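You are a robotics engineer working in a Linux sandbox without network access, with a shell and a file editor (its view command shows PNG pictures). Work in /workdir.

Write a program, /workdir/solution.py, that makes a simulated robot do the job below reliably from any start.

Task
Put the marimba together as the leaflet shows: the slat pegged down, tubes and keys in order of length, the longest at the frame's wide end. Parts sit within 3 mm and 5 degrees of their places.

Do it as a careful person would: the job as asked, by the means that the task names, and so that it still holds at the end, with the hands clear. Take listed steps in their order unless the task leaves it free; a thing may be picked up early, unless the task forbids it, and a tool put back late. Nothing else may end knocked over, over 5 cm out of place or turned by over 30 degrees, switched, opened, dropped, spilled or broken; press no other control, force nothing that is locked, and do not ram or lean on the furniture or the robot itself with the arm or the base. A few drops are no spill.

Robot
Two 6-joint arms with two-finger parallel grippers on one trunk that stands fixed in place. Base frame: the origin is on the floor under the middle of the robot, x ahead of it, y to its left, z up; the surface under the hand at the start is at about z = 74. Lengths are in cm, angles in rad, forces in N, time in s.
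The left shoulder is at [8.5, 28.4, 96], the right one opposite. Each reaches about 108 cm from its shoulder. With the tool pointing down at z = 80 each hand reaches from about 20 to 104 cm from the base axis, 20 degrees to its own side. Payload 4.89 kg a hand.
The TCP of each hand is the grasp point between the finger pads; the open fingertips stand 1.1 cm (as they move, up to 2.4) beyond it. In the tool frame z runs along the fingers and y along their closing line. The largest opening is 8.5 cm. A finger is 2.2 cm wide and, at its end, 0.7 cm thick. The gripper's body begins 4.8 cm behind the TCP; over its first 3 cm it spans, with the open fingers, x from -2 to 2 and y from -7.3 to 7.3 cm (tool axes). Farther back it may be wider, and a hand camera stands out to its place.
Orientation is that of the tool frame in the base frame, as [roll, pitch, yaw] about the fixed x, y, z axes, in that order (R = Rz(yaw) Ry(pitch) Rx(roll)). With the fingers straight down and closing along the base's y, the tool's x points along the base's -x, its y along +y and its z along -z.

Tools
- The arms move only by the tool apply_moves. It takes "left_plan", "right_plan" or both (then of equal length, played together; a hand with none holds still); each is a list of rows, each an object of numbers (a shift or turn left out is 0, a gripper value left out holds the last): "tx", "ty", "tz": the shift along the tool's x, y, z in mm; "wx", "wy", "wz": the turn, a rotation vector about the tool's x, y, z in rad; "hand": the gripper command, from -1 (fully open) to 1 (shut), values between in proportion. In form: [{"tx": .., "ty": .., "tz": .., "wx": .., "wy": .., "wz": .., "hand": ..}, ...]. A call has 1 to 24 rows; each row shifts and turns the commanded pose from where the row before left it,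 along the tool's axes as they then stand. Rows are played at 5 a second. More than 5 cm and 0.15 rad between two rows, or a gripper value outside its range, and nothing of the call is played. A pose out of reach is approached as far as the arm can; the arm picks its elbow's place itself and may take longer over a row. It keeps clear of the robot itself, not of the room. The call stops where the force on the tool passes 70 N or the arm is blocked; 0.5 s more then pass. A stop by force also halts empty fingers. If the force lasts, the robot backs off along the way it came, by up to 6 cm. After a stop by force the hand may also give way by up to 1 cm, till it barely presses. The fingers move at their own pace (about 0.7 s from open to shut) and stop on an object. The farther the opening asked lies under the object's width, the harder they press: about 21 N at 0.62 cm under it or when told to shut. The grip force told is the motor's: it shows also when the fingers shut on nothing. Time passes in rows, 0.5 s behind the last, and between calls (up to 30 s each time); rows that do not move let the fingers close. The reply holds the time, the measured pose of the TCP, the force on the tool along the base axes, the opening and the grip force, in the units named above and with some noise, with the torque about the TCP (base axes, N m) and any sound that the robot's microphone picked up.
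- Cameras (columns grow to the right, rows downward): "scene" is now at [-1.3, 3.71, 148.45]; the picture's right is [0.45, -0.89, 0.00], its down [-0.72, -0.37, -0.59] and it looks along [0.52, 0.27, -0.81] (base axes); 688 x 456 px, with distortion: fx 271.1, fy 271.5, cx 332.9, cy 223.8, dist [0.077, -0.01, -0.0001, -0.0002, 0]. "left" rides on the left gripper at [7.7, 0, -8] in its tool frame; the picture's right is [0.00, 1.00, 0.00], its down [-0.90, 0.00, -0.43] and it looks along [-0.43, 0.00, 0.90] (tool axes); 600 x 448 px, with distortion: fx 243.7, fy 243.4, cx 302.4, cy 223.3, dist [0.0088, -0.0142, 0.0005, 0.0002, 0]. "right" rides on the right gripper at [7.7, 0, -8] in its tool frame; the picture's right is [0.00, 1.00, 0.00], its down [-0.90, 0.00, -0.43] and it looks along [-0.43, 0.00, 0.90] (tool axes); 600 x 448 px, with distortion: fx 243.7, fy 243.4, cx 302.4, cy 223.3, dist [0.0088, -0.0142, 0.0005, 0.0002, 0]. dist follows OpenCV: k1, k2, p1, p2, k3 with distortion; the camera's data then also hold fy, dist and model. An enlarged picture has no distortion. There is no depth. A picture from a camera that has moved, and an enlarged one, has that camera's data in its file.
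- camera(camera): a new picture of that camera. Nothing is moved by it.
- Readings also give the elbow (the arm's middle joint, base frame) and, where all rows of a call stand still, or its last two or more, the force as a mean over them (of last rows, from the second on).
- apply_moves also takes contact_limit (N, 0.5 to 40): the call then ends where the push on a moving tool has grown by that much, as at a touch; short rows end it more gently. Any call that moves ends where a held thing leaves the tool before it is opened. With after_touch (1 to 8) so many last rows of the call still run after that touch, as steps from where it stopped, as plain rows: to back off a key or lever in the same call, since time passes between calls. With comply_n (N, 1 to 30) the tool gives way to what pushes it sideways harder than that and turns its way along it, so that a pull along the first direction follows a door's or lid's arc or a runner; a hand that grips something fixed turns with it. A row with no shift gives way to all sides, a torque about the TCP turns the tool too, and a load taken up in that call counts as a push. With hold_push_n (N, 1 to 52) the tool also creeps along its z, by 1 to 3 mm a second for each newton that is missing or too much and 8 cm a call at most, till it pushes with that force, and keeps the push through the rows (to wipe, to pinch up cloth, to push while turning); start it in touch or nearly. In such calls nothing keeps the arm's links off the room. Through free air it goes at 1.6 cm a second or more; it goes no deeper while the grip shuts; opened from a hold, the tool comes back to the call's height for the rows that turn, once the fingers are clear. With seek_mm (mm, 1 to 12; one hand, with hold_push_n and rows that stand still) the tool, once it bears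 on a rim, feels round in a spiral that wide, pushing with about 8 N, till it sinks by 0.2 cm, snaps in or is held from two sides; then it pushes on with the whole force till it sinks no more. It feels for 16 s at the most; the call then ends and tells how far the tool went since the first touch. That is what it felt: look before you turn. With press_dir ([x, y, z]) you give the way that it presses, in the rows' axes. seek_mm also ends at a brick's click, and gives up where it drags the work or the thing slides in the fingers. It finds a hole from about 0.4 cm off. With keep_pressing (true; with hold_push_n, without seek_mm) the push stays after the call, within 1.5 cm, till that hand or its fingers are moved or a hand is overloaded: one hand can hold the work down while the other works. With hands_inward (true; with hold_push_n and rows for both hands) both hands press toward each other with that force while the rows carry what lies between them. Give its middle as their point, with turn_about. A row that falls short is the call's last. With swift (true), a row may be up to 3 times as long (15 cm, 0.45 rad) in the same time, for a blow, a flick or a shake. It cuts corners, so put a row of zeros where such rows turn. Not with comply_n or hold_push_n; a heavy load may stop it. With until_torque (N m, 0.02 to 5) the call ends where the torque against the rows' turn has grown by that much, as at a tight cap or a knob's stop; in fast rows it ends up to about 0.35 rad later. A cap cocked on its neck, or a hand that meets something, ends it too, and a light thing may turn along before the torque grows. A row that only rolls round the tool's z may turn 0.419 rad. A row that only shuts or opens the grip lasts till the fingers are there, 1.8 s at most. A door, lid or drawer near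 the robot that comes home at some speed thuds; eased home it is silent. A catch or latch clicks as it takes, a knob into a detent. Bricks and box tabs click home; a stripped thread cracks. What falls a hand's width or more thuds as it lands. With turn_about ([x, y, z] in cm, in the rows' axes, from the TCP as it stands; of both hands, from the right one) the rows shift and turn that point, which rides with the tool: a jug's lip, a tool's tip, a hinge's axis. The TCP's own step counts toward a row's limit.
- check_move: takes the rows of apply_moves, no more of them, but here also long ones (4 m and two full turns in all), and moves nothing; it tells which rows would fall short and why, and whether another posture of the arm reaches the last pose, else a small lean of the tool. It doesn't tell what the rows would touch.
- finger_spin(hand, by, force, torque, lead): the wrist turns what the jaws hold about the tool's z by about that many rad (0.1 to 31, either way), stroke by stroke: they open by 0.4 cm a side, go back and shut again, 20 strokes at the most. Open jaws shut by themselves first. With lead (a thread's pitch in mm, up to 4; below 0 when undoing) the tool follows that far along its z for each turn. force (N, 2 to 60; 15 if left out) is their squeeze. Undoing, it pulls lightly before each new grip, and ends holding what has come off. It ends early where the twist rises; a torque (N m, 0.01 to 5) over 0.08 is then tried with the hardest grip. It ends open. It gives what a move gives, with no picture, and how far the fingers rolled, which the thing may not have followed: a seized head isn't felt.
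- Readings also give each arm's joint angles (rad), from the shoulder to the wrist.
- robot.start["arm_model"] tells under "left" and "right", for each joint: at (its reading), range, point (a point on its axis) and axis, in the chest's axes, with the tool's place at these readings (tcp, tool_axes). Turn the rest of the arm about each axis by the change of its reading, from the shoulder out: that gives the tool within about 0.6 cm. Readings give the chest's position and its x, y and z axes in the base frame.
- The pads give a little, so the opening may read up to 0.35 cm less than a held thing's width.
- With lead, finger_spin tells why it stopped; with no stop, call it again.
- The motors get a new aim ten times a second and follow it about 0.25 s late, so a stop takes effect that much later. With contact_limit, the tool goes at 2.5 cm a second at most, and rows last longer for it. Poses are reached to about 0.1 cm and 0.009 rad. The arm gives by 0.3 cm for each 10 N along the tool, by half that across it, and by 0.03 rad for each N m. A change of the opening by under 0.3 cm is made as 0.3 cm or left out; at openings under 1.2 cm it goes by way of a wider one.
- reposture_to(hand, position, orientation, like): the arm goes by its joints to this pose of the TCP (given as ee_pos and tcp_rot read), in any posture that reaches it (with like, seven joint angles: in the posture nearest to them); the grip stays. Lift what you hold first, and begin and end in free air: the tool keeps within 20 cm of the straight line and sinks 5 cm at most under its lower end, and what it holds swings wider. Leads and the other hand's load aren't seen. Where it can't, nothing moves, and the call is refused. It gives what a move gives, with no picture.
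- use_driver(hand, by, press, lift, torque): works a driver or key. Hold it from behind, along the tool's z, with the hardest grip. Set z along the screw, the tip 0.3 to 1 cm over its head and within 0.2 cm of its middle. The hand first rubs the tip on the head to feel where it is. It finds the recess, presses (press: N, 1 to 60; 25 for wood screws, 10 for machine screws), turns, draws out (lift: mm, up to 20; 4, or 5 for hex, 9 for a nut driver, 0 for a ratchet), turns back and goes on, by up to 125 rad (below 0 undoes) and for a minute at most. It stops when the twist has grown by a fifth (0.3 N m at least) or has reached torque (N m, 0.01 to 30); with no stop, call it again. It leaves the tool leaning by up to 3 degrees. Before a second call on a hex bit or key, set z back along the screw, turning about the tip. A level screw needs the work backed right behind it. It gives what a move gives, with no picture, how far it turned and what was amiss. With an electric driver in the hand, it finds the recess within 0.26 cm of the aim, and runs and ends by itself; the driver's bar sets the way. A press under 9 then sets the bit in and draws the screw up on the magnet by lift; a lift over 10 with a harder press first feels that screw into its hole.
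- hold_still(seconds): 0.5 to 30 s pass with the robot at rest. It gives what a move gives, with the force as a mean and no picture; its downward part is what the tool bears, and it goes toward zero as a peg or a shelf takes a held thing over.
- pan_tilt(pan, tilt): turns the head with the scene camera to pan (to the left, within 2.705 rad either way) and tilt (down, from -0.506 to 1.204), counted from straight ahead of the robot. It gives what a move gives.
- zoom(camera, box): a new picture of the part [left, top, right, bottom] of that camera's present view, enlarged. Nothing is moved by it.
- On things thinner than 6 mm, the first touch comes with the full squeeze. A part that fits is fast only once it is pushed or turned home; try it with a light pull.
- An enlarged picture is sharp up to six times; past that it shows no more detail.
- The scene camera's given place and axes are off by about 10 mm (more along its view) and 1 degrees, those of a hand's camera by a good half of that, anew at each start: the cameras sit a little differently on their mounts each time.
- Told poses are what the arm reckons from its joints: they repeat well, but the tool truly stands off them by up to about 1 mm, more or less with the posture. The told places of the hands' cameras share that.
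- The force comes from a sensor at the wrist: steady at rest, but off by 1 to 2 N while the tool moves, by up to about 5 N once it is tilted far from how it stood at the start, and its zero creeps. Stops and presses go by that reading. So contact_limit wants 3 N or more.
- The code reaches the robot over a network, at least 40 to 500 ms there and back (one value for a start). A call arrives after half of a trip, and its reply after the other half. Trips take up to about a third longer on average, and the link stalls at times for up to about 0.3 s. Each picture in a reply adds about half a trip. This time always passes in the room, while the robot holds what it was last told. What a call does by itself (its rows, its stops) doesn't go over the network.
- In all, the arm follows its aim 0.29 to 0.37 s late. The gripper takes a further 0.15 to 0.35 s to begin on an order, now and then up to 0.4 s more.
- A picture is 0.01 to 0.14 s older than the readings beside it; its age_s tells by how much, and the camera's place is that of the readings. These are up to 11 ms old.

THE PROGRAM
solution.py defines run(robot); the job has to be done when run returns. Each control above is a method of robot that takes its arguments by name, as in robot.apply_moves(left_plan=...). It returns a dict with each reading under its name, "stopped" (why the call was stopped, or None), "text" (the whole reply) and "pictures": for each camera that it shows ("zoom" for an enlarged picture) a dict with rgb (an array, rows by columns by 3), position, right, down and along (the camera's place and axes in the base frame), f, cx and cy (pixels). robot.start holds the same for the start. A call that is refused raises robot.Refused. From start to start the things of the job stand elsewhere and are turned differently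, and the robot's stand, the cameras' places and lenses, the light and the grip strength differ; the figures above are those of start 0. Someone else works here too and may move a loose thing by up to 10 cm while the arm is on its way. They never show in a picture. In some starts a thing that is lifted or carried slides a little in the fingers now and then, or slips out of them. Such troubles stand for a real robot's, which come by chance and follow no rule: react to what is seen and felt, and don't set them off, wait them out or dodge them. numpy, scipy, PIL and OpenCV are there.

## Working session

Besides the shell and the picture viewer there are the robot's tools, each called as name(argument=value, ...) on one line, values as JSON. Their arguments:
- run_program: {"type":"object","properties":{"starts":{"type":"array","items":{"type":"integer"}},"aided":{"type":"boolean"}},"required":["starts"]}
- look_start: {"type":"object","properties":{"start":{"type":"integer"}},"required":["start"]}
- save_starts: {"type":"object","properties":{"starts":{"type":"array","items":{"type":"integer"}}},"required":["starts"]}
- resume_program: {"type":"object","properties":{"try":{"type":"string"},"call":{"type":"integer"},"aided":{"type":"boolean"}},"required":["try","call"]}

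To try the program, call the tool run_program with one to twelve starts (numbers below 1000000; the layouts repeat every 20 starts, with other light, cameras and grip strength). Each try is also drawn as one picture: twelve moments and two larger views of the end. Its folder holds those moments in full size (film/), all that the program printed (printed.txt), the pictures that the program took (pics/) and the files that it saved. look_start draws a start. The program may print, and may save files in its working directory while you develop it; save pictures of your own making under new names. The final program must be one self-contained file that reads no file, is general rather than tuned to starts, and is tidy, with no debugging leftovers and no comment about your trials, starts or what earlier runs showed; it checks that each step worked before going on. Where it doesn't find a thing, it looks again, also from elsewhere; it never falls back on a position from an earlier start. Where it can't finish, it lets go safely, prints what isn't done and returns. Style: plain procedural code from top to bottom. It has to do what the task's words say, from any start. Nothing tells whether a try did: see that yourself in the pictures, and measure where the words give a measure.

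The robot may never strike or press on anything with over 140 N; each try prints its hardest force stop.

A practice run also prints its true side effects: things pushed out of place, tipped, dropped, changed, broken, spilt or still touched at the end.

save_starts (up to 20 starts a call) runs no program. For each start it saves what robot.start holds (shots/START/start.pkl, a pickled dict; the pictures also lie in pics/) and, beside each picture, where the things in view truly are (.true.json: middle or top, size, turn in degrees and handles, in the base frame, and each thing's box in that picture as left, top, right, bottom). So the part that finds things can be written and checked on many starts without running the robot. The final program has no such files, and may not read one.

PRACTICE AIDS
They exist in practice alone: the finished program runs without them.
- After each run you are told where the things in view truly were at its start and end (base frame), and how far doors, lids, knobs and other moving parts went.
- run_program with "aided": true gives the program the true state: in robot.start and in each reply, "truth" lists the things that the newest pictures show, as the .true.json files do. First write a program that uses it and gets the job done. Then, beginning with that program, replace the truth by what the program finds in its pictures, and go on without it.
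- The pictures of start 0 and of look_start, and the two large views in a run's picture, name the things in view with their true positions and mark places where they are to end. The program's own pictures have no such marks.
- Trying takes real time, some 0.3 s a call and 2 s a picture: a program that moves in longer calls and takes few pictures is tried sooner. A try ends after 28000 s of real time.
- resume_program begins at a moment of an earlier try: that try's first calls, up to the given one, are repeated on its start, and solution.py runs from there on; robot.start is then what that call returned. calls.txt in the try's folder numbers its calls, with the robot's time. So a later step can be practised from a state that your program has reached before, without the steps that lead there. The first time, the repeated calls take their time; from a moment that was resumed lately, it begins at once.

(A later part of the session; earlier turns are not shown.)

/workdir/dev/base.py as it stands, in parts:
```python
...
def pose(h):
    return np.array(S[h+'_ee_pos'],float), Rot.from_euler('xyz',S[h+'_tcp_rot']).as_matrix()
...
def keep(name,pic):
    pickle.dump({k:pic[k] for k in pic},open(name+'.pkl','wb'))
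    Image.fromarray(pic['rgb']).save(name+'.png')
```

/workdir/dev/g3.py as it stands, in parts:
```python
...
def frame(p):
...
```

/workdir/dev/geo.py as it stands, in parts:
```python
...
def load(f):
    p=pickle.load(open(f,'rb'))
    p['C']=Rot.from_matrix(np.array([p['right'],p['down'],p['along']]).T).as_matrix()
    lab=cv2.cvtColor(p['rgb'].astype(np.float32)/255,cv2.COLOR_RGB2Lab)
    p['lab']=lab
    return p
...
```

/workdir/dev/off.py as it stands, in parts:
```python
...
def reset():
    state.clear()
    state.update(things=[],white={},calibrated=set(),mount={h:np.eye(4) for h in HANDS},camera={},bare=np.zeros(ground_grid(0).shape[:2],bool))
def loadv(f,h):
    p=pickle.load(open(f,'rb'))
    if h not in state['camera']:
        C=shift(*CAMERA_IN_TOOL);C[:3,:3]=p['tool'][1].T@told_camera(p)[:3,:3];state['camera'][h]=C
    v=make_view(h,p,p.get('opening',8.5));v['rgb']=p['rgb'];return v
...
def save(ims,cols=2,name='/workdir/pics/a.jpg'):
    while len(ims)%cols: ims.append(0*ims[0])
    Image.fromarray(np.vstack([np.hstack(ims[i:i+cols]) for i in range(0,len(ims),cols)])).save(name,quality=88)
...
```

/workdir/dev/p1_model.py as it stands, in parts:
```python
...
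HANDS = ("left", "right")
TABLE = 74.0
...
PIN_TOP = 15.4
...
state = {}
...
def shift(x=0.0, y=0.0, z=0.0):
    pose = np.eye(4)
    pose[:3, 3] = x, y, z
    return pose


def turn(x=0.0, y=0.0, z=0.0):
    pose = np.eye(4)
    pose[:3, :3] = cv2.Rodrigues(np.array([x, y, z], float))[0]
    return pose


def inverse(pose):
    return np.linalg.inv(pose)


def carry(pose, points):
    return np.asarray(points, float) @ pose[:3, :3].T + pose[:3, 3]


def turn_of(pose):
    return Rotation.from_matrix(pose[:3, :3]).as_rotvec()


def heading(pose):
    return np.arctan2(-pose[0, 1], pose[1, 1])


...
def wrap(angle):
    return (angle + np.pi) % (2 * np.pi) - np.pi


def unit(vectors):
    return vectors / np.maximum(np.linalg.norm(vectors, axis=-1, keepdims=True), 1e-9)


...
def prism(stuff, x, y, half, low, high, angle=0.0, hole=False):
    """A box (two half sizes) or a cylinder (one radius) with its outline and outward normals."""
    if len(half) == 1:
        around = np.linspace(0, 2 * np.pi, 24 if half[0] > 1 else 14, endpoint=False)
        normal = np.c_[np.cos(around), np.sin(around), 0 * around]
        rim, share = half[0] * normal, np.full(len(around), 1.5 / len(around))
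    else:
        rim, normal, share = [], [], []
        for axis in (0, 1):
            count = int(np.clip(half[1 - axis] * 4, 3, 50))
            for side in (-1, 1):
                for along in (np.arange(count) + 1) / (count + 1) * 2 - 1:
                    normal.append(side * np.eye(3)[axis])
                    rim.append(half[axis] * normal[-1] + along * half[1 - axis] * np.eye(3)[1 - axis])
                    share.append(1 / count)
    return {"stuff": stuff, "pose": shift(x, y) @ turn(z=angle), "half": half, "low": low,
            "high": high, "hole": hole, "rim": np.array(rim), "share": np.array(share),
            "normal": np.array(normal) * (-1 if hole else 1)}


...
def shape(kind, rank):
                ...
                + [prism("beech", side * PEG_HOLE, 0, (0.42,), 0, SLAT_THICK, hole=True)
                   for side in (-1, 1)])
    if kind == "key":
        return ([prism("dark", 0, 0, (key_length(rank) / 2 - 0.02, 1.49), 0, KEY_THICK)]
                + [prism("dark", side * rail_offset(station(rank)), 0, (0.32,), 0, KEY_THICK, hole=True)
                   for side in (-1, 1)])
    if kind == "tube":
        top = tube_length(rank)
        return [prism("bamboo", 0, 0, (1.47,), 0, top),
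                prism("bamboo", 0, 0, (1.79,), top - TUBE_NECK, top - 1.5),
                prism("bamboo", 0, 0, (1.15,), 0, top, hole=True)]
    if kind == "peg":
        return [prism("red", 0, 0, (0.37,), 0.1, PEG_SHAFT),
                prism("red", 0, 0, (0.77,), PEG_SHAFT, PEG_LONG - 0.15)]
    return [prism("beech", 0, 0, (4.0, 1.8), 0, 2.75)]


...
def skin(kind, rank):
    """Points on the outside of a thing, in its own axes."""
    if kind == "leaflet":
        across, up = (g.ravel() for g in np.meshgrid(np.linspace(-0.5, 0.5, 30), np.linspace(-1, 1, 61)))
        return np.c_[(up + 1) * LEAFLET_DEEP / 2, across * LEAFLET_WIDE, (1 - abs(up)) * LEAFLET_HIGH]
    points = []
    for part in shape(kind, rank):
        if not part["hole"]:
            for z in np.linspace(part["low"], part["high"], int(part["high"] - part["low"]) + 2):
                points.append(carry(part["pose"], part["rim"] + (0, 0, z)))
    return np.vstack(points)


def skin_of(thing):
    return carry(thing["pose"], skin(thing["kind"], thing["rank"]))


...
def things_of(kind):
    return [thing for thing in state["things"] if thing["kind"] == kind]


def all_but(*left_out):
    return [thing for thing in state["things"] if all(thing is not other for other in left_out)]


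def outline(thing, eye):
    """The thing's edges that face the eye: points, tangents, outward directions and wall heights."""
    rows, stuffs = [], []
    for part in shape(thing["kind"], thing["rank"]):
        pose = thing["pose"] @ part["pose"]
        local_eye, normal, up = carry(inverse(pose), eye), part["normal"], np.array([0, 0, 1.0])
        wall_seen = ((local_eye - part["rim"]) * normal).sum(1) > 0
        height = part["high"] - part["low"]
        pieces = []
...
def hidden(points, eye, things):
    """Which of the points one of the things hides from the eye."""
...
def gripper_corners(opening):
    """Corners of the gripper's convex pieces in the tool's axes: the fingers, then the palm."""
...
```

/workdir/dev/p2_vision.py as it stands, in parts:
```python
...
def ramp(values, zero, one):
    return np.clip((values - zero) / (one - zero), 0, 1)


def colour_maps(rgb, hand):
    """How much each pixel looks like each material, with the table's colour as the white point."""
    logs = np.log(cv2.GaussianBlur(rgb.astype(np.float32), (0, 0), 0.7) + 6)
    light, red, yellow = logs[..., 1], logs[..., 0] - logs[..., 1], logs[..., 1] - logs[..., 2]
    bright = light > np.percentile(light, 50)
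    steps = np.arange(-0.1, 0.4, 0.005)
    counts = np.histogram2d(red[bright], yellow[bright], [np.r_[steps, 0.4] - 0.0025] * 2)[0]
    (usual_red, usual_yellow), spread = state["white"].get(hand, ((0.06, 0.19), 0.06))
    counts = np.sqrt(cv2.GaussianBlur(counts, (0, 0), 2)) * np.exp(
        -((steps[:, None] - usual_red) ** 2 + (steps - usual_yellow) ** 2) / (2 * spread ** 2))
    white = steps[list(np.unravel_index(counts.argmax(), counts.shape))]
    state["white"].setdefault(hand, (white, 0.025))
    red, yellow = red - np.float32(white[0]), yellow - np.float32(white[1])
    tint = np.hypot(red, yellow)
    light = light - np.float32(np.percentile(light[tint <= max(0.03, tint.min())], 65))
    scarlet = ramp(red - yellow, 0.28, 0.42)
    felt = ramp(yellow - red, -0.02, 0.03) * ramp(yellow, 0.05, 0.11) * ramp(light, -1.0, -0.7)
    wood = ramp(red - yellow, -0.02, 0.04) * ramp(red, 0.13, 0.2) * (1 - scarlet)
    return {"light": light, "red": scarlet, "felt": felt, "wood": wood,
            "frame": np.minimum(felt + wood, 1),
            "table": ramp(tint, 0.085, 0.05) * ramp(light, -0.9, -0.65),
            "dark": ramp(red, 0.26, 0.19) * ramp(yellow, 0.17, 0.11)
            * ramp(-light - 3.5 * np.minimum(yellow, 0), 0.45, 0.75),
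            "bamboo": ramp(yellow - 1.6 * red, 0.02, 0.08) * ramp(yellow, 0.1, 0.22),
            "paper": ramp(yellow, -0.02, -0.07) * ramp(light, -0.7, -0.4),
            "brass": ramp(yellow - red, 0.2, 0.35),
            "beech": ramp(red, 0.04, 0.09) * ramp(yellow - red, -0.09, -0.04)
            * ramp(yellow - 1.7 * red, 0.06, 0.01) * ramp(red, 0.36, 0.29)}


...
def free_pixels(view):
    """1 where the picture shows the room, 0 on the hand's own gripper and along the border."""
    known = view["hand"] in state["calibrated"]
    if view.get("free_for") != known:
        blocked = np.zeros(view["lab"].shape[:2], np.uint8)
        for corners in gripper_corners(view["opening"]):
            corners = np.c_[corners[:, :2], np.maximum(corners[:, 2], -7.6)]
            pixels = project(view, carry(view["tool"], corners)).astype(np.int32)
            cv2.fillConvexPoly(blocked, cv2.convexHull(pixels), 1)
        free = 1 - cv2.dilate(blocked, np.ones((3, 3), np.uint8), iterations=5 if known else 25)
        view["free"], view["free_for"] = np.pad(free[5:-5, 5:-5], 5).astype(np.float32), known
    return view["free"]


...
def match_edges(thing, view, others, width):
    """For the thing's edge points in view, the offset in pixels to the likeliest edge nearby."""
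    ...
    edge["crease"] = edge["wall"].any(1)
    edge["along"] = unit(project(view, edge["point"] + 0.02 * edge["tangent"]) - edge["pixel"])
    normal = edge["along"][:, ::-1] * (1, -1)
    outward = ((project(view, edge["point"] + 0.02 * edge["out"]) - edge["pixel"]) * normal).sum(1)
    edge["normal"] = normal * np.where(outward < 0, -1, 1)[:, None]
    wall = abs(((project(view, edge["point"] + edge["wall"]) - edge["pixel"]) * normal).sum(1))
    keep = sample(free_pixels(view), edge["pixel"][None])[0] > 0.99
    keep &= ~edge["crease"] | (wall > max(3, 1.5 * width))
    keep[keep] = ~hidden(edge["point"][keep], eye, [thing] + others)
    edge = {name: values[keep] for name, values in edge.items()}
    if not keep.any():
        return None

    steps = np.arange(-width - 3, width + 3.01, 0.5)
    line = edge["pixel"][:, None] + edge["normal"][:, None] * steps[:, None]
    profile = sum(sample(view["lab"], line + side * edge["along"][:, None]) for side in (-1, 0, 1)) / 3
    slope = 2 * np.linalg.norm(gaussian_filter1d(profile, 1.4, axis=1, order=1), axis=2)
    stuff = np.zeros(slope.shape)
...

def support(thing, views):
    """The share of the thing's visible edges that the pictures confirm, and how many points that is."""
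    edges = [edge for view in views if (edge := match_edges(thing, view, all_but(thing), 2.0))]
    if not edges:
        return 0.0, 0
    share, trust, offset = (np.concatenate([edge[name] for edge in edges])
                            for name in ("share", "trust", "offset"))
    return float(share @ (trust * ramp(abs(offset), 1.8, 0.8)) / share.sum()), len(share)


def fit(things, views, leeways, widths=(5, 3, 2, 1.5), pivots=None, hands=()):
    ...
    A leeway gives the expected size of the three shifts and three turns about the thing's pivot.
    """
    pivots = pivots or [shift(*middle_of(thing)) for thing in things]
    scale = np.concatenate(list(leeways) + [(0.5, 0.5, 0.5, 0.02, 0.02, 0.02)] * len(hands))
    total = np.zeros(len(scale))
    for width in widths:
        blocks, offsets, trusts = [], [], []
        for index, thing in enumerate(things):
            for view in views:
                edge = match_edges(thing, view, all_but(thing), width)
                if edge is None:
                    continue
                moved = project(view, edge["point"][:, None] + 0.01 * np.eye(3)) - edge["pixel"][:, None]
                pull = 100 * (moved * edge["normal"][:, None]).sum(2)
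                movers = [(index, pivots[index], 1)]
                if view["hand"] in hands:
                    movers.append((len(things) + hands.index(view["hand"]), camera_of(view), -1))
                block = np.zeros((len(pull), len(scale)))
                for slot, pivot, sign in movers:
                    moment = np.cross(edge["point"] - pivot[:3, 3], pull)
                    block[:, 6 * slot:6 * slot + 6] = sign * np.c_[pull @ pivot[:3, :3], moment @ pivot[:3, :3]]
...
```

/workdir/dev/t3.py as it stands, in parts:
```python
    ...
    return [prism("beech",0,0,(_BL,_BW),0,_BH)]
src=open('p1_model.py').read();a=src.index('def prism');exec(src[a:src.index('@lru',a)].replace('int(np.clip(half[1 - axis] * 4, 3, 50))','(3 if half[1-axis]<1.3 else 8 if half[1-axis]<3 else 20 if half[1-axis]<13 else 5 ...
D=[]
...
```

View /workdir/pics/a.jpg

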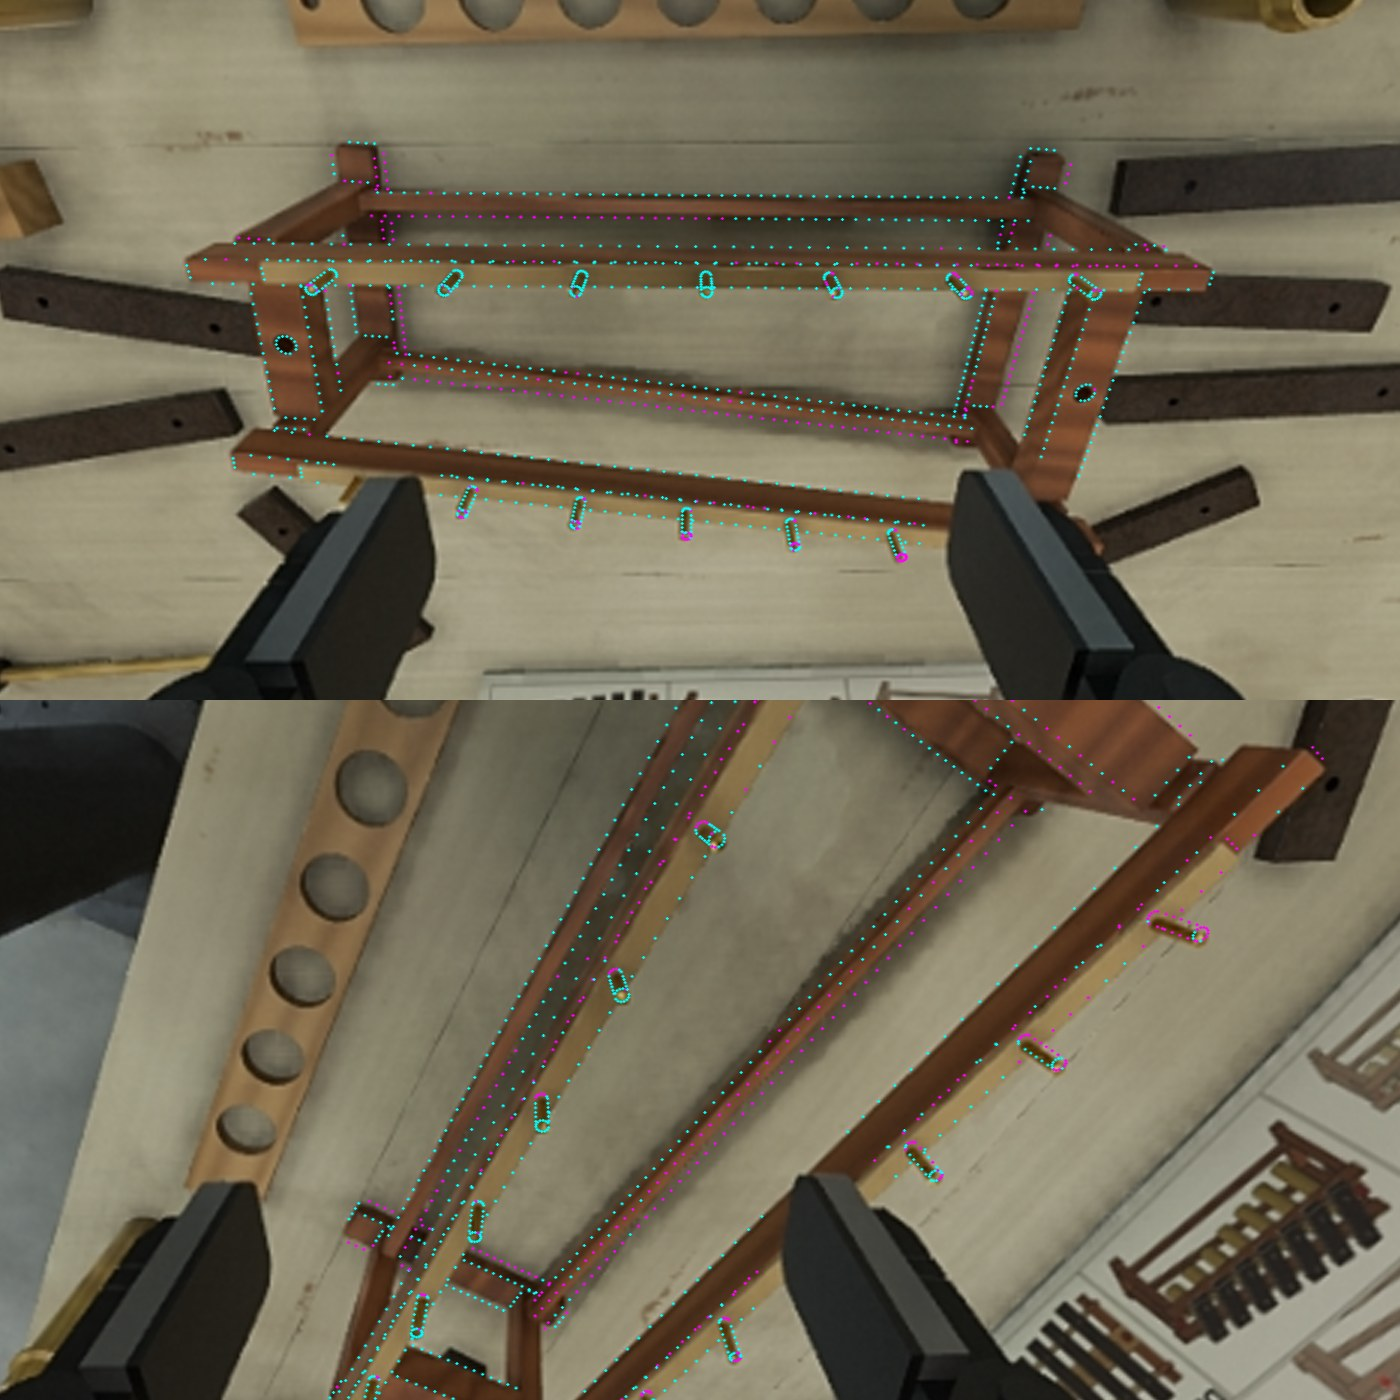

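```bash
cd /workdir/dev; ls ../runs/006_start2/*.pkl | xargs -n1 basename | tr '\n' ' '; python3 -c "
import pickle
for k in range(4):
    p=pickle.load(open(f'/workdir/runs/006_start2/s{k}.pkl','rb'));print(p['tool'][0],p.get('opening'))"
sed -i "s/for k in range(5)\]/for k in ((0,1,2,2,3) if c=='s' else range(5))]/" t4.py; python3 t4.py
```

```text
k0.pkl k1.pkl k2.pkl k3.pkl k4.pkl p0.pkl p1.pkl p2.pkl p3.pkl p4.pkl s0.pkl s1.pkl s2.pkl s3.pkl t0.pkl t1.pkl t2.pkl t3.pkl t4.pkl [44.89 17.78 81.36] 5.85
[44.83 17.78 96.93] 4.21
[61.85 18.51 87.54] 4.21
[60.4  30.07 99.97] 5.23
slat 0 pre (0.9349069092839191, 295) 81.38920320215082 [5.8, 4.2, 4.2, 4.2, 5.2]
[-2.48 -0.06  2.41] [0.  0.  1.5]
1 [-2.45  0.01  2.36] in frame [ -1.35 -17.43  20.54] [  0.11  -0.65 294.52] [  0.97 224.  ] [  0.85 650.  ] [62.1  16.15 74.02]
2 [-2.44  0.01  2.36] in frame [ 0.03  0.02 11.24] [ -0.15  -0.81 313.95] [  0.95 225.  ] [  0.92 404.  ] [62.15 16.13 74.  ]
3 [-2.44  0.01  2.36] in frame [ 0.03  0.02 11.25] [ -0.17  -0.89 313.95] [  0.95 225.  ] [  0.92 404.  ] [62.15 16.13 74.  ]
after [ 0.02  0.03 10.56] [  0.33   0.96 314.02] [  0.95 295.  ]
peg 0 pre (0.8550623055685183, 41) 84.15521286283513 [3.0, 1.6, 1.6, 1.6, 3.0]
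[0.06 0.01 5.21] [-0.   -0.01 -0.  ]
1 [-0.12  0.05  5.28] in frame [ 44.69 -19.87  17.73] [  0.09  -0.7  144.61] [ 0.94 22.  ] [  0.78 550.  ] [62.24 16.11 73.92]
2 [-0.08  0.04  5.27] in frame [18.35 -0.2  11.93] [-0.6  -0.92 78.44] [ 0.91 22.  ] [  0.72 177.  ] [62.23 16.15 73.95]
3 [0.08 0.03 5.28] in frame [18.5  -0.18 11.31] [-2.85 -7.51 78.4 ] [ 0.76 24.  ] [  0.72 185.  ] [62.22 16.13 73.96]
after [18.86 -0.18 11.24] [-3.95 -7.95 78.38] [ 0.26 41.  ]
tube 1 pre (0.8603111245569255, 95) 90.8312720229168 [5.0, 3.0, 3.0, 3.0, 4.2]
[ 0.08 -0.06 11.9 ] [0. 0. 0.]
1 [-0.55 -0.28 12.03] in frame [-43.79 -11.74  17.1 ] [  4.97  -2.36 144.71] [ 0.75 68.  ] [  0.78 201.  ] [62.2  16.08 73.93]
2 [-0.96 -0.08 12.13] in frame [-8.7  -0.04 11.68] [  2.38  -6.63 -89.69] [ 0.69 69.  ] [  0.86 652.  ] [62.08 16.12 74.  ]
3 [ 0.01 -0.06 11.84] in frame [-9.66 -0.06  2.48] [ -0.58   0.02 -89.7 ] [ 0.74 43.  ] [  0.76 452.  ] [62.12 16.09 73.99]
after [-9.51  0.    2.46] [  0.56  -1.13 -89.65] [ 0.95 61.  ]
key 0 pre (0.9680238863122355, 119) 81.61678195020136 [4.5, 3.0, 3.0, 3.0, 4.1]
[-0.15  0.01  2.55] [0.   0.   1.56]
1 [-0.15  0.02  2.57] in frame [-35.99   7.96  20.44] [ -0.21   0.33 300.79] [ 0.92 91.  ] [  0.71 161.  ] [62.09 16.1  74.03]
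2 [-0.13  0.01  2.55] in frame [-14.38   0.03  15.97] [   0.38    0.65 -156.71] [ 0.92 91.  ] [  0.83 319.  ] [62.11 16.2  73.99]
3 [-0.14  0.01  2.56] in frame [-14.39   0.09  13.8 ] [   0.21    0.08 -156.75] [ 0.88 88.  ] [  0.82 263.  ] [62.12 16.19 74.  ]
after [-14.4    0.11  13.84] [  -0.33   -1.11 -156.79] [  0.96 116.  ]
```

View /workdir/pics/a.jpg

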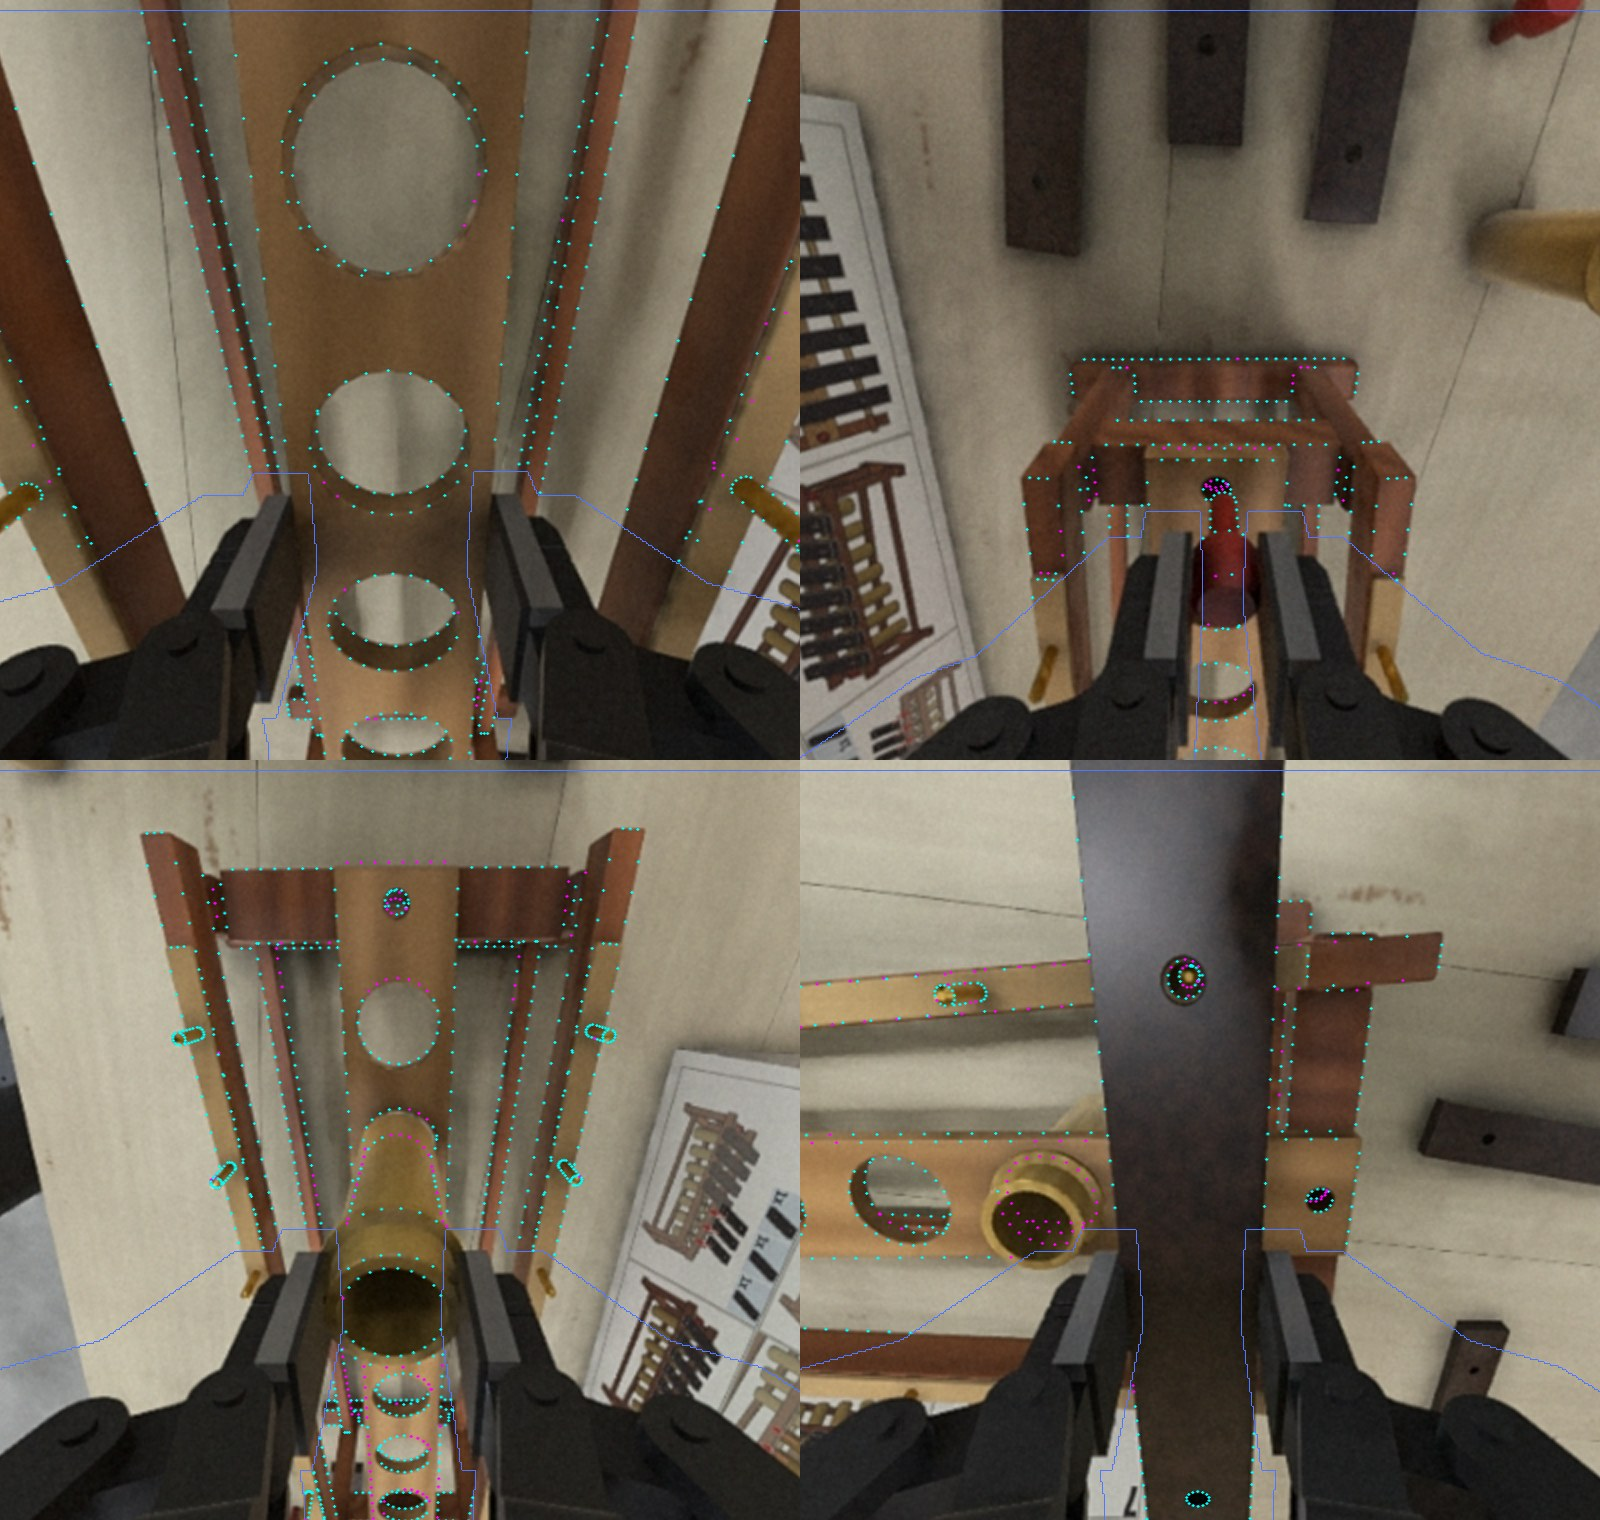

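```bash
cd /workdir/dev; ls ../runs/007_start*/held*.pkl | sed 's/.*007_//' | tr '\n' ' '; cat > t2.py <<'E'
exec(open('/workdir/dev/off.py').read())
ims=[]
L=[(2,'/workdir/runs/006_start2/t1.pkl','left'),(2,'/workdir/runs/006_start2/t2.pkl','left')]
for s in(0,5,13,17,18):
    for f in sorted(glob.glob(f'/workdir/runs/007_start{s}/held*.pkl')):
        if 'tube' in f: L.append((s,f,None))
print(len(L));row=[[],[]]
for s,f,h in L[:7]:
    reset();state.update(pickle.load(open(f'/tmp/st{s}.pkl','rb')));p=pickle.load(open(f,'rb'));v=loadv(f,h or p.get('hand','left'))
    row[0].append(cv2.resize(v['rgb'][150:310,255:345],None,fx=2.5,fy=2.5,interpolation=cv2.INTER_CUBIC));row[1].append(cv2.resize(np.dstack([v['maps']['bamboo'][150:310,255:345]*255]*3).astype(np.uint8),None,fx=2.5,fy=2.5))
save(row[0]+row[1],len(row[0]));print(p.keys())
E
python3 t2.py
```

```text
start0/held1.pkl start0/held5.pkl start13/held1.pkl start13/held5.pkl start17/held1.pkl start17/held5.pkl start18/held1.pkl start18/held5.pkl start2/held1.pkl start2/held10.pkl start2/held11.pkl start2/held12.pkl start2/held2.pkl start2/held3.pkl start2/held4.pkl start2/held5.pkl start2/held6.pkl start2/held7.pkl start2/held8.pkl start2/held9.pkl start5/held1.pkl start5/held5.pkl 2
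dict_keys(['position', 'right', 'down', 'along', 'f', 'cx', 'cy', 'fy', 'dist', 'model', 'age_s', 'rgb', 'tool', 'opening'])
```

```bash
cd /workdir/dev; cat > t2.py <<'E'
exec(open('/workdir/dev/off.py').read())
L=[(2,'/workdir/runs/006_start2/t1.pkl'),(2,'/workdir/runs/006_start2/t2.pkl')]+[(s,f'/workdir/runs/007_start{s}/held1.pkl') for s in(0,5,13,17,18)]
row=[[],[]]
for s,f in L:
    reset();state.update(pickle.load(open(f'/tmp/st{s}.pkl','rb')));v=loadv(f,'left')
    row[0].append(cv2.resize(v['rgb'][150:310,255:345],None,fx=2.4,fy=2.4,interpolation=cv2.INTER_CUBIC));row[1].append(cv2.resize(np.dstack([v['maps']['bamboo'][150:310,255:345]*255]*3).astype(np.uint8),None,fx=2.4,fy=2.4))
save(row[0]+row[1],len(row[0]))
E
python3 t2.py
```

```text
(no output)
```

View /workdir/pics/a.jpg

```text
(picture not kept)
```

```bash
cd /workdir/dev
python3 - <<'E'
s=open('p1_model.py').read()
s=s.replace('prism("bamboo"','prism("cane"')
open('p1_model.py','w').write(s)
s=open('p2_vision.py').read()
s=s.replace('''    return {"light": light, "red": scarlet, "felt": felt, "wood": wood,
            "frame": np.minimum(felt + wood, 1),''','''    bamboo = ramp(yellow - 1.6 * red, 0.02, 0.08) * ramp(yellow, 0.1, 0.22)
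    return {"light": light, "red": scarlet, "felt": felt, "wood": wood, "bamboo": bamboo,
            "frame": np.minimum(felt + wood, 1), "cane": np.maximum(felt, bamboo),''').replace('''            "bamboo": ramp(yellow - 1.6 * red, 0.02, 0.08) * ramp(yellow, 0.1, 0.22),
''','').replace('iterations=5 if known','iterations=3 if known')
open('p2_vision.py','w').write(s)
E
python3 t4.py | sed -n 6,15p; python3 - <<'E'
import pickle
s=pickle.load(open('/workdir/shots/3/start.pkl','rb'));print(list(s));print(s['arm_model']['left'])
E
cat base.py | head -50
```

```text
after [ 0.02  0.03 10.56] [  0.33   0.98 314.02] [  0.95 295.  ]
peg 0 pre (0.8550623055685183, 41) 84.15521286283513 [3.0, 1.6, 1.6, 1.6, 3.0]
[0.06 0.01 5.21] [-0.   -0.01 -0.  ]
1 [-0.07  0.05  5.18] in frame [ 44.72 -19.84  17.82] [  0.27   1.16 144.57] [ 0.91 23.  ] [  0.78 555.  ] [62.24 16.11 73.92]
2 [0.02 0.04 5.12] in frame [18.45 -0.2  12.07] [-0.81 -3.52 78.32] [ 0.79 23.  ] [  0.72 186.  ] [62.22 16.15 73.95]
3 [0.14 0.02 5.3 ] in frame [18.57 -0.17 11.29] [ -3.27 -11.27  78.34] [ 0.71 26.  ] [  0.71 195.  ] [62.21 16.13 73.96]
after [18.89 -0.11 11.25] [ -4.82 -11.95  78.23] [ 0.27 43.  ]
tube 1 pre (0.9847051121196297, 95) 90.8312720229168 [5.0, 3.0, 3.0, 3.0, 4.2]
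[ 0.07 -0.05 11.9 ] [0. 0. 0.]
1 [ 0.06 -0.08 11.85] in frame [-43.51 -12.31  17.28] [  0.05  -0.62 144.87] [ 0.92 75.  ] [  0.78 201.  ] [62.2  16.09 73.94]
['stopped', 'text', 'time_s', 'left_ee_pos', 'left_tcp_rot', 'left_force', 'left_ft_torque', 'left_opening', 'left_grip_force', 'left_joint angles', 'left_elbow', 'right_ee_pos', 'right_tcp_rot', 'right_force', 'right_ft_torque', 'right_opening', 'right_grip_force', 'right_joint angles', 'right_elbow', 'chest position', 'chest axes', 'head pan, tilt', 'pictures', 'arm_model']
{'at': [0.33249, 0.1768, 0.0, 1.50046, 1.67848, 1.57289, 0.33283], 'range': [[-2.96706, 2.96706], [-1.65806, 1.95477], [0.0, 0.0], [0.03491, 2.86234], [-1.15192, 4.76475], [-2.96706, 2.96706], [-3.05433, 3.05433]], 'point': [[6.0, 42.0, 0.0], [1.5, 28.96, 0.0], [1.5, 28.96, 0.0], [12.83, 38.9, 41.84], [49.68, 26.17, 37.67], [45.53, 14.17, 37.67], [55.0, 10.92, 27.68]], 'axis': [[0.0, 0.0, -1.0], [0.3264, 0.9452, 0.0], [0.0, 0.0, 0.0], [0.3264, 0.9452, 0.0], [-0.3264, -0.9452, 0.0], [0.9452, -0.3264, 0.0012], [-0.0019, -0.0016, 1.0]], 'slides': [False, False, False, False, False, False, False], 'tcp': [55.03, 10.95, 13.48], 'tool_axes': [[-1.0, -0.0003, -0.0019], [-0.0003, 1.0, 0.0016], [0.0019, 0.0016, -1.0]]}
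import numpy as np, cv2, pickle, time
from scipy.spatial.transform import Rotation as Rot
from PIL import Image
S={}
def note(r):
    for k,v in r.items():
        if k!='pictures': S[k]=v
    return r
def pose(h):
    return np.array(S[h+'_ee_pos'],float), Rot.from_euler('xyz',S[h+'_tcp_rot']).as_matrix()
def down(yaw=0.,pitch=0.):
    return Rot.from_euler('z',yaw).as_matrix()@Rot.from_euler('y',pitch).as_matrix()@np.diag([-1.,1,-1])
def rows_to(p0,R0,p1,R1,step=4.5,turn=0.14):
    w=Rot.from_matrix(R0.T@R1).as_rotvec()
    n=int(max(1,np.ceil(np.linalg.norm(p1-p0)/step),np.ceil(np.linalg.norm(w)/turn)))
    out=[];R=R0
    for i in range(n):
        t=R.T@(p1-p0)/n*10
        out.append(dict(zip(['tx','ty','tz','wx','wy','wz'],map(float,[*t,*(w/n)]))))
        R=R@Rot.from_rotvec(w/n).as_matrix()
    return out
def go(robot,h,p,R=None,step=4.5,**kw):
    p0,R0=pose(h)
    rows=rows_to(p0,R0,np.array(p,float),R0 if R is None else R,step)
    for i in range(0,len(rows),24):
        r=note(robot.apply_moves(**{h+'_plan':rows[i:i+24]},**kw))
        if r['stopped']: break
    print(h,'->',np.round(p,2),S[h+'_ee_pos'],S[h+'_tcp_rot'],S[h+'_force'],r['stopped'],S['time_s'])
    return r
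def keep(name,pic):
    pickle.dump({k:pic[k] for k in pic},open(name+'.pkl','wb'))
    Image.fromarray(pic['rgb']).save(name+'.png')
```

```bash
cd /workdir/dev; cat > p3_motion.py <<'E'
# ---------------------------------------------------------------- reach and clearance

DOWN = np.diag([-1.0, 1.0, -1.0, 1.0])
SIDE = {"left": 1, "right": -1}
CLEAR_LEVEL = TABLE + PIN_TOP + 2.2


def pointing_down(x, y, z, yaw=0.0):
    return shift(x, y, z) @ turn(z=yaw) @ DOWN


def raised(pose, height):
    return shift(z=height) @ pose


def posture(hand, tool):
    """How the arm stands for a tool pose: its wrist joints, its stretch, and the wrist's twist and yaw."""
    shoulder, axis = state["shoulder"][hand], tool[:3, 2]
    wrist = tool[:3, 3] - 24.2 * axis
    x, y = (wrist - shoulder)[:2]
    bearing = np.arctan2(y, x) + SIDE[hand] * np.arcsin(13.4 / max(np.hypot(x, y), 13.4))
    hinge = np.array([-np.sin(bearing), np.cos(bearing), 0])
    link = unit(np.cross(axis, hinge))
    forearm_end = wrist - 10 * link + SIDE[hand] * 13.4 * hinge
    twist = np.arctan2(-link @ tool[:3, 1], -link @ tool[:3, 0])
    return {"joints": np.array([wrist, wrist - 10 * link, forearm_end]), "radius": np.hypot(x, y),
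            "stretch": np.linalg.norm(forearm_end - shoulder), "twist": twist,
            "yaw": bearing + twist + wrap(heading(tool) - bearing - twist)}


def strain(hand, tool):
    """0 for a comfortable posture, more toward the arm's limits, infinite beyond them."""
    arm = posture(hand, tool)
    if not (13.5 < arm["stretch"] < 80.5 and arm["radius"] > 17.5 and abs(arm["twist"]) < 2.85):
        return np.inf
    return (2 * ramp(arm["stretch"], 75, 81) + 2 * ramp(arm["stretch"], 20, 13)
            + ramp(abs(arm["twist"]), 2.3, 2.9) + 0.05 * abs(arm["twist"]))


@lru_cache(maxsize=None)
def gripper_planes(opening):
    camera = [(x, y, z) for x in (3, 10.2) for y in (-2.8, 2.8) for z in (-12, -6.8)]
    flange = [(4.5 * np.cos(a), 4.5 * np.sin(a), z) for a in np.arange(8) * np.pi / 4 for z in (-12, -24)]
    return [np.unique(ConvexHull(corners).equations.round(5), axis=0)
            for corners in gripper_corners(opening) + [camera, flange]]


def obstacles(things, around, reach=22):
    """Points of the things near a place, with copies below them, since the hand comes from above."""
    points = np.vstack([skin_of(thing) for thing in things] + state["felt"] + [np.zeros((1, 3))])
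    points = points[np.linalg.norm(points[:, :2] - around[:2], axis=1) < reach]
    points = np.vstack([points - (0, 0, drop) for drop in (0, 2.5, 5)])
    return points[points[:, 2] > TABLE - 0.1]


def clearance(tool, opening, points):
    """About how far the gripper stays from the points."""
    local = carry(inverse(tool), points)
    local = local[(abs(local[:, 1]) < 11) & (abs(local[:, 0] - 3) < 11) & (local[:, 2] < 6)]
    return min((local @ planes[:, :3].T + planes[:, 3]).max(1).min(initial=3.0)
               for planes in gripper_planes(round(opening, 1)))


def wrist_is_clear(hand, tool, points):
    joints = posture(hand, tool)["joints"]
    return (joints[:, 2].min() > TABLE + 8
            and np.linalg.norm(points[:, None] - joints, axis=2).min(initial=9) > 8)


def lowest_point(tool, opening):
    corners = np.vstack(gripper_corners(round(opening, 1)) + [(10.2, 0, -6.8)])
    return carry(tool, corners)[:, 2].min()


# ---------------------------------------------------------------- moving

def take_readings(reply):
    for hand in HANDS:
        tool = shift(*(reply[hand + "_ee_pos"] + state["bias"][hand]))
        tool[:3, :3] = Rotation.from_euler("xyz", reply[hand + "_tcp_rot"]).as_matrix()
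        state["tool"][hand] = tool
        state["opening"][hand] = float(reply[hand + "_opening"])
        state["force"][hand] = np.array(reply[hand + "_force"], float)
    load = state["load"]
    if load:
        load["thing"]["pose"] = state["tool"][load["hand"]] @ load["hold"]


def rows_between(poses):
    steps = [inverse(one) @ other for one, other in zip(poses, poses[1:])]
    return [dict(zip(("tx", "ty", "tz", "wx", "wy", "wz"), map(float, np.r_[10 * step[:3, 3], turn_of(step)])))
            for step in steps]


def play(hand, path, opening=None, **options):
    """Take the tool through the poses. Returns why it stopped short, or None."""
    for first in range(0, len(path), 24):
        poses = [state["aim"][hand]] + path[first:first + 24]
        rows = rows_between(poses)
        if opening is not None and first == 0:
            rows[0]["hand"] = float(np.clip(1 - opening / 4.25, -1, 1))
        reply = state["robot"].apply_moves(**{hand + "_plan": rows}, **options)
        take_readings(reply)
        tool, stopped = state["tool"][hand], reply["stopped"]
        miss = inverse(poses[-1]) @ tool
        if stopped and "row's line" in stopped:
            way = unit(poses[-1][:3, 3] - poses[0][:3, 3])
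            state["aim"][hand] = shift(*way * (way @ (tool - poses[-1])[:3, 3])) @ poses[-1]
            return stopped
        if stopped or np.linalg.norm(miss[:3, 3]) > 0.9 or np.linalg.norm(turn_of(miss)) > 0.06:
            state["aim"][hand] = tool
            return stopped or "the arm fell short"
        state["aim"][hand] = poses[-1]
    return None


def line(hand, start, end, step=4.0):
    """Poses from start to end, turning the way round that the wrist allows and skirting the arm's foot."""
    yaws = [posture(hand, pose)["yaw"] for pose in (start, end)]
    tilts = [turn(z=-yaw) @ shift(*-pose[:3, 3]) @ pose for yaw, pose in zip(yaws, (start, end))]
    swing, way = turn_of(inverse(tilts[0]) @ tilts[1]), end[:3, 3] - start[:3, 3]
    count = int(max(np.linalg.norm(way) / step, (abs(yaws[1] - yaws[0]) + np.linalg.norm(swing)) / 0.13)) + 1
    foot = state["shoulder"][hand][:2]
    least = min(26, *(np.linalg.norm(pose[:2, 3] - foot) for pose in (start, end)))
    while True:
        poses = []
        for part in np.arange(count + 1) / count:
            place = start[:3, 3] + part * way
            place[:2] = foot + unit(place[:2] - foot) * max(least, np.linalg.norm(place[:2] - foot))
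            poses.append(shift(*place) @ turn(z=yaws[0] + part * (yaws[1] - yaws[0])) @ tilts[0]
                         @ turn(*part * swing))
        if np.linalg.norm(np.diff(poses, axis=0)[:, :3, 3], axis=1).max() < 4.8 or count > 200:
            return poses[1:]
        count += 3


def slide(hand, target, step=2.0, **options):
    return play(hand, line(hand, state["aim"][hand], target, step) + [target] * 2, **options)


def set_opening(hand, opening):
    play(hand, [state["aim"][hand]] * 4, opening)


def settle_at(hand, target, span):
    """Bring the tool exactly to the target; span is how far from it the points lie that matter."""
    for attempt in range(5):
        offset = target[:3, 3] - state["tool"][hand][:3, 3]
        swing = turn_of(target @ inverse(state["tool"][hand]))
        if np.linalg.norm((offset + np.cross(swing, span)) * (1, 1, 0.3), axis=1).max() < 0.045 + 0.01 * attempt:
            return
        aim = state["aim"][hand]
        if slide(hand, shift(*aim[:3, 3] + offset) @ turn(*swing) @ shift(*-aim[:3, 3]) @ aim, 1.0):
            return


def underside(hand, tool):
    """The level of the lowest point of the hand and of what it holds."""
    low, load = lowest_point(tool, 1.5), state["load"]
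    if load and load["hand"] == hand:
        low = min(low, skin_of({**load["thing"], "pose": tool @ load["hold"]})[:, 2].min())
    return low


def passes_leaflet(hand, path):
    """Whether the hand, its load and its wrist stay off the leaflet all the way."""
    load = state["load"]
    for leaflet in things_of("leaflet"):
        points = skin_of(leaflet)
        tree = cKDTree(points)
        for tool in path:
            if clearance(tool, 8.5, points) < 1.5 or not wrist_is_clear(hand, tool, points):
                return False
            if load and tree.query(skin_of({**load["thing"], "pose": tool @ load["hold"]})[::4])[0].min() < 2.5:
                return False
    return True


def travel(hand, target, opening=None):
    """Go up, across above everything on the table, and down to the target. True on arrival."""
    start = state["aim"][hand]
    ends = [raised(pose, max(0, CLEAR_LEVEL - underside(hand, pose))) for pose in (start, target)]
    routes = []
    for detour in ((0, 0, 0), (0, 0, 4), (-10, 0, 0), (-20, 0, 0), (-10, 0, 8), (0, 0, 17)):
        stops = [ends[0], shift(*detour) @ ends[0], shift(*detour) @ ends[1], ends[1]] if any(detour) else ends
        across = [raised(pose, max(0, CLEAR_LEVEL - underside(hand, pose)))
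                  for one, other in zip(stops, stops[1:]) for pose in line(hand, one, other)]
        faults = 2 * (not passes_leaflet(hand, across)) + any(np.isinf(strain(hand, pose)) for pose in across)
        routes.append((faults, across))
        if not faults:
            break
    up = line(hand, start, ends[0], 2.5) + [ends[0]]
    rest = min(routes, key=lambda route: route[0])[1] + [ends[1]] + line(hand, ends[1], target, 2.5) + [target] * 2
    if opening is not None and underside(hand, start) < CLEAR_LEVEL - 0.5:
        return not (play(hand, up) or play(hand, rest, opening))
    return not play(hand, up + rest, opening)


def park(hand):
    x, y, _ = state["shoulder"][hand]
    place = pointing_down(x + 24, y + SIDE[hand] * 18, TABLE + 38)
    if np.linalg.norm((place - state["tool"][hand])[:3, 3]) > 3:
        travel(hand, place)


def give_room(hand):
    """Take the other hand out of the way."""
    park(HANDS[1 - HANDS.index(hand)])


E
python3 - <<'E'
s=open('p1_model.py').read()
s=s.replace('24 if half[0] > 1 else 14','32 if half[0] > 0.35 else 12')
s=s.replace('''                points.append(carry(part["pose"], part["rim"] + (0, 0, z)))
''','''                points.append(carry(part["pose"], part["rim"][::3 - len(part["half"])] + (0, 0, z)))
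            if min(part["half"]) > 1:
                points.append(carry(part["pose"], part["rim"][::2] * (0.9, 0.2, 1) + (0, 0, part["high"])))
''')
s=s.replace('''def outline(thing, eye):''','''def riders():
    """The things that have been put in their places on the frame."""
    return [thing for thing in state["things"] if thing["seat"] is not None]


def members(thing):
    """The thing, and for the frame also what rides on it."""
    if thing["kind"] != "frame":
        return [thing]
    return [thing] + [{**rider, "pose": thing["pose"] @ rider["seat"]} for rider in riders()]


def outline(thing, eye):''')
open('p1_model.py','w').write(s)
s=open('p2_vision.py').read()
s=s.replace('''def support(thing, views):''','''def edges_seen(thing, view, width):
    group = members(thing)
    rest = all_but(thing, *(riders() if thing["kind"] == "frame" else ()))
    return [edge for member in group
            if (edge := match_edges(member, view, rest + [other for other in group if other is not member], width))]


def support(thing, views):''').replace('''    edges = [edge for view in views if (edge := match_edges(thing, view, all_but(thing), 2.0))]''','''    edges = [edge for view in views for edge in edges_seen(thing, view, 2.0)]''')
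s=s.replace('''            for view in views:
                edge = match_edges(thing, view, all_but(thing), width)
                if edge is None:
                    continue
''','''            for view, edge in ((view, edge) for view in views for edge in edges_seen(thing, view, width)):
''')
s=s.replace('''    keep[keep] = ~hidden(edge["point"][keep], eye, [thing] + others)
''','''    if keep.any():
        keep[keep] = ~hidden(edge["point"][keep], eye, [thing] + others)
''')
open('p2_vision.py','w').write(s)
E
```

```text
(no output)
```

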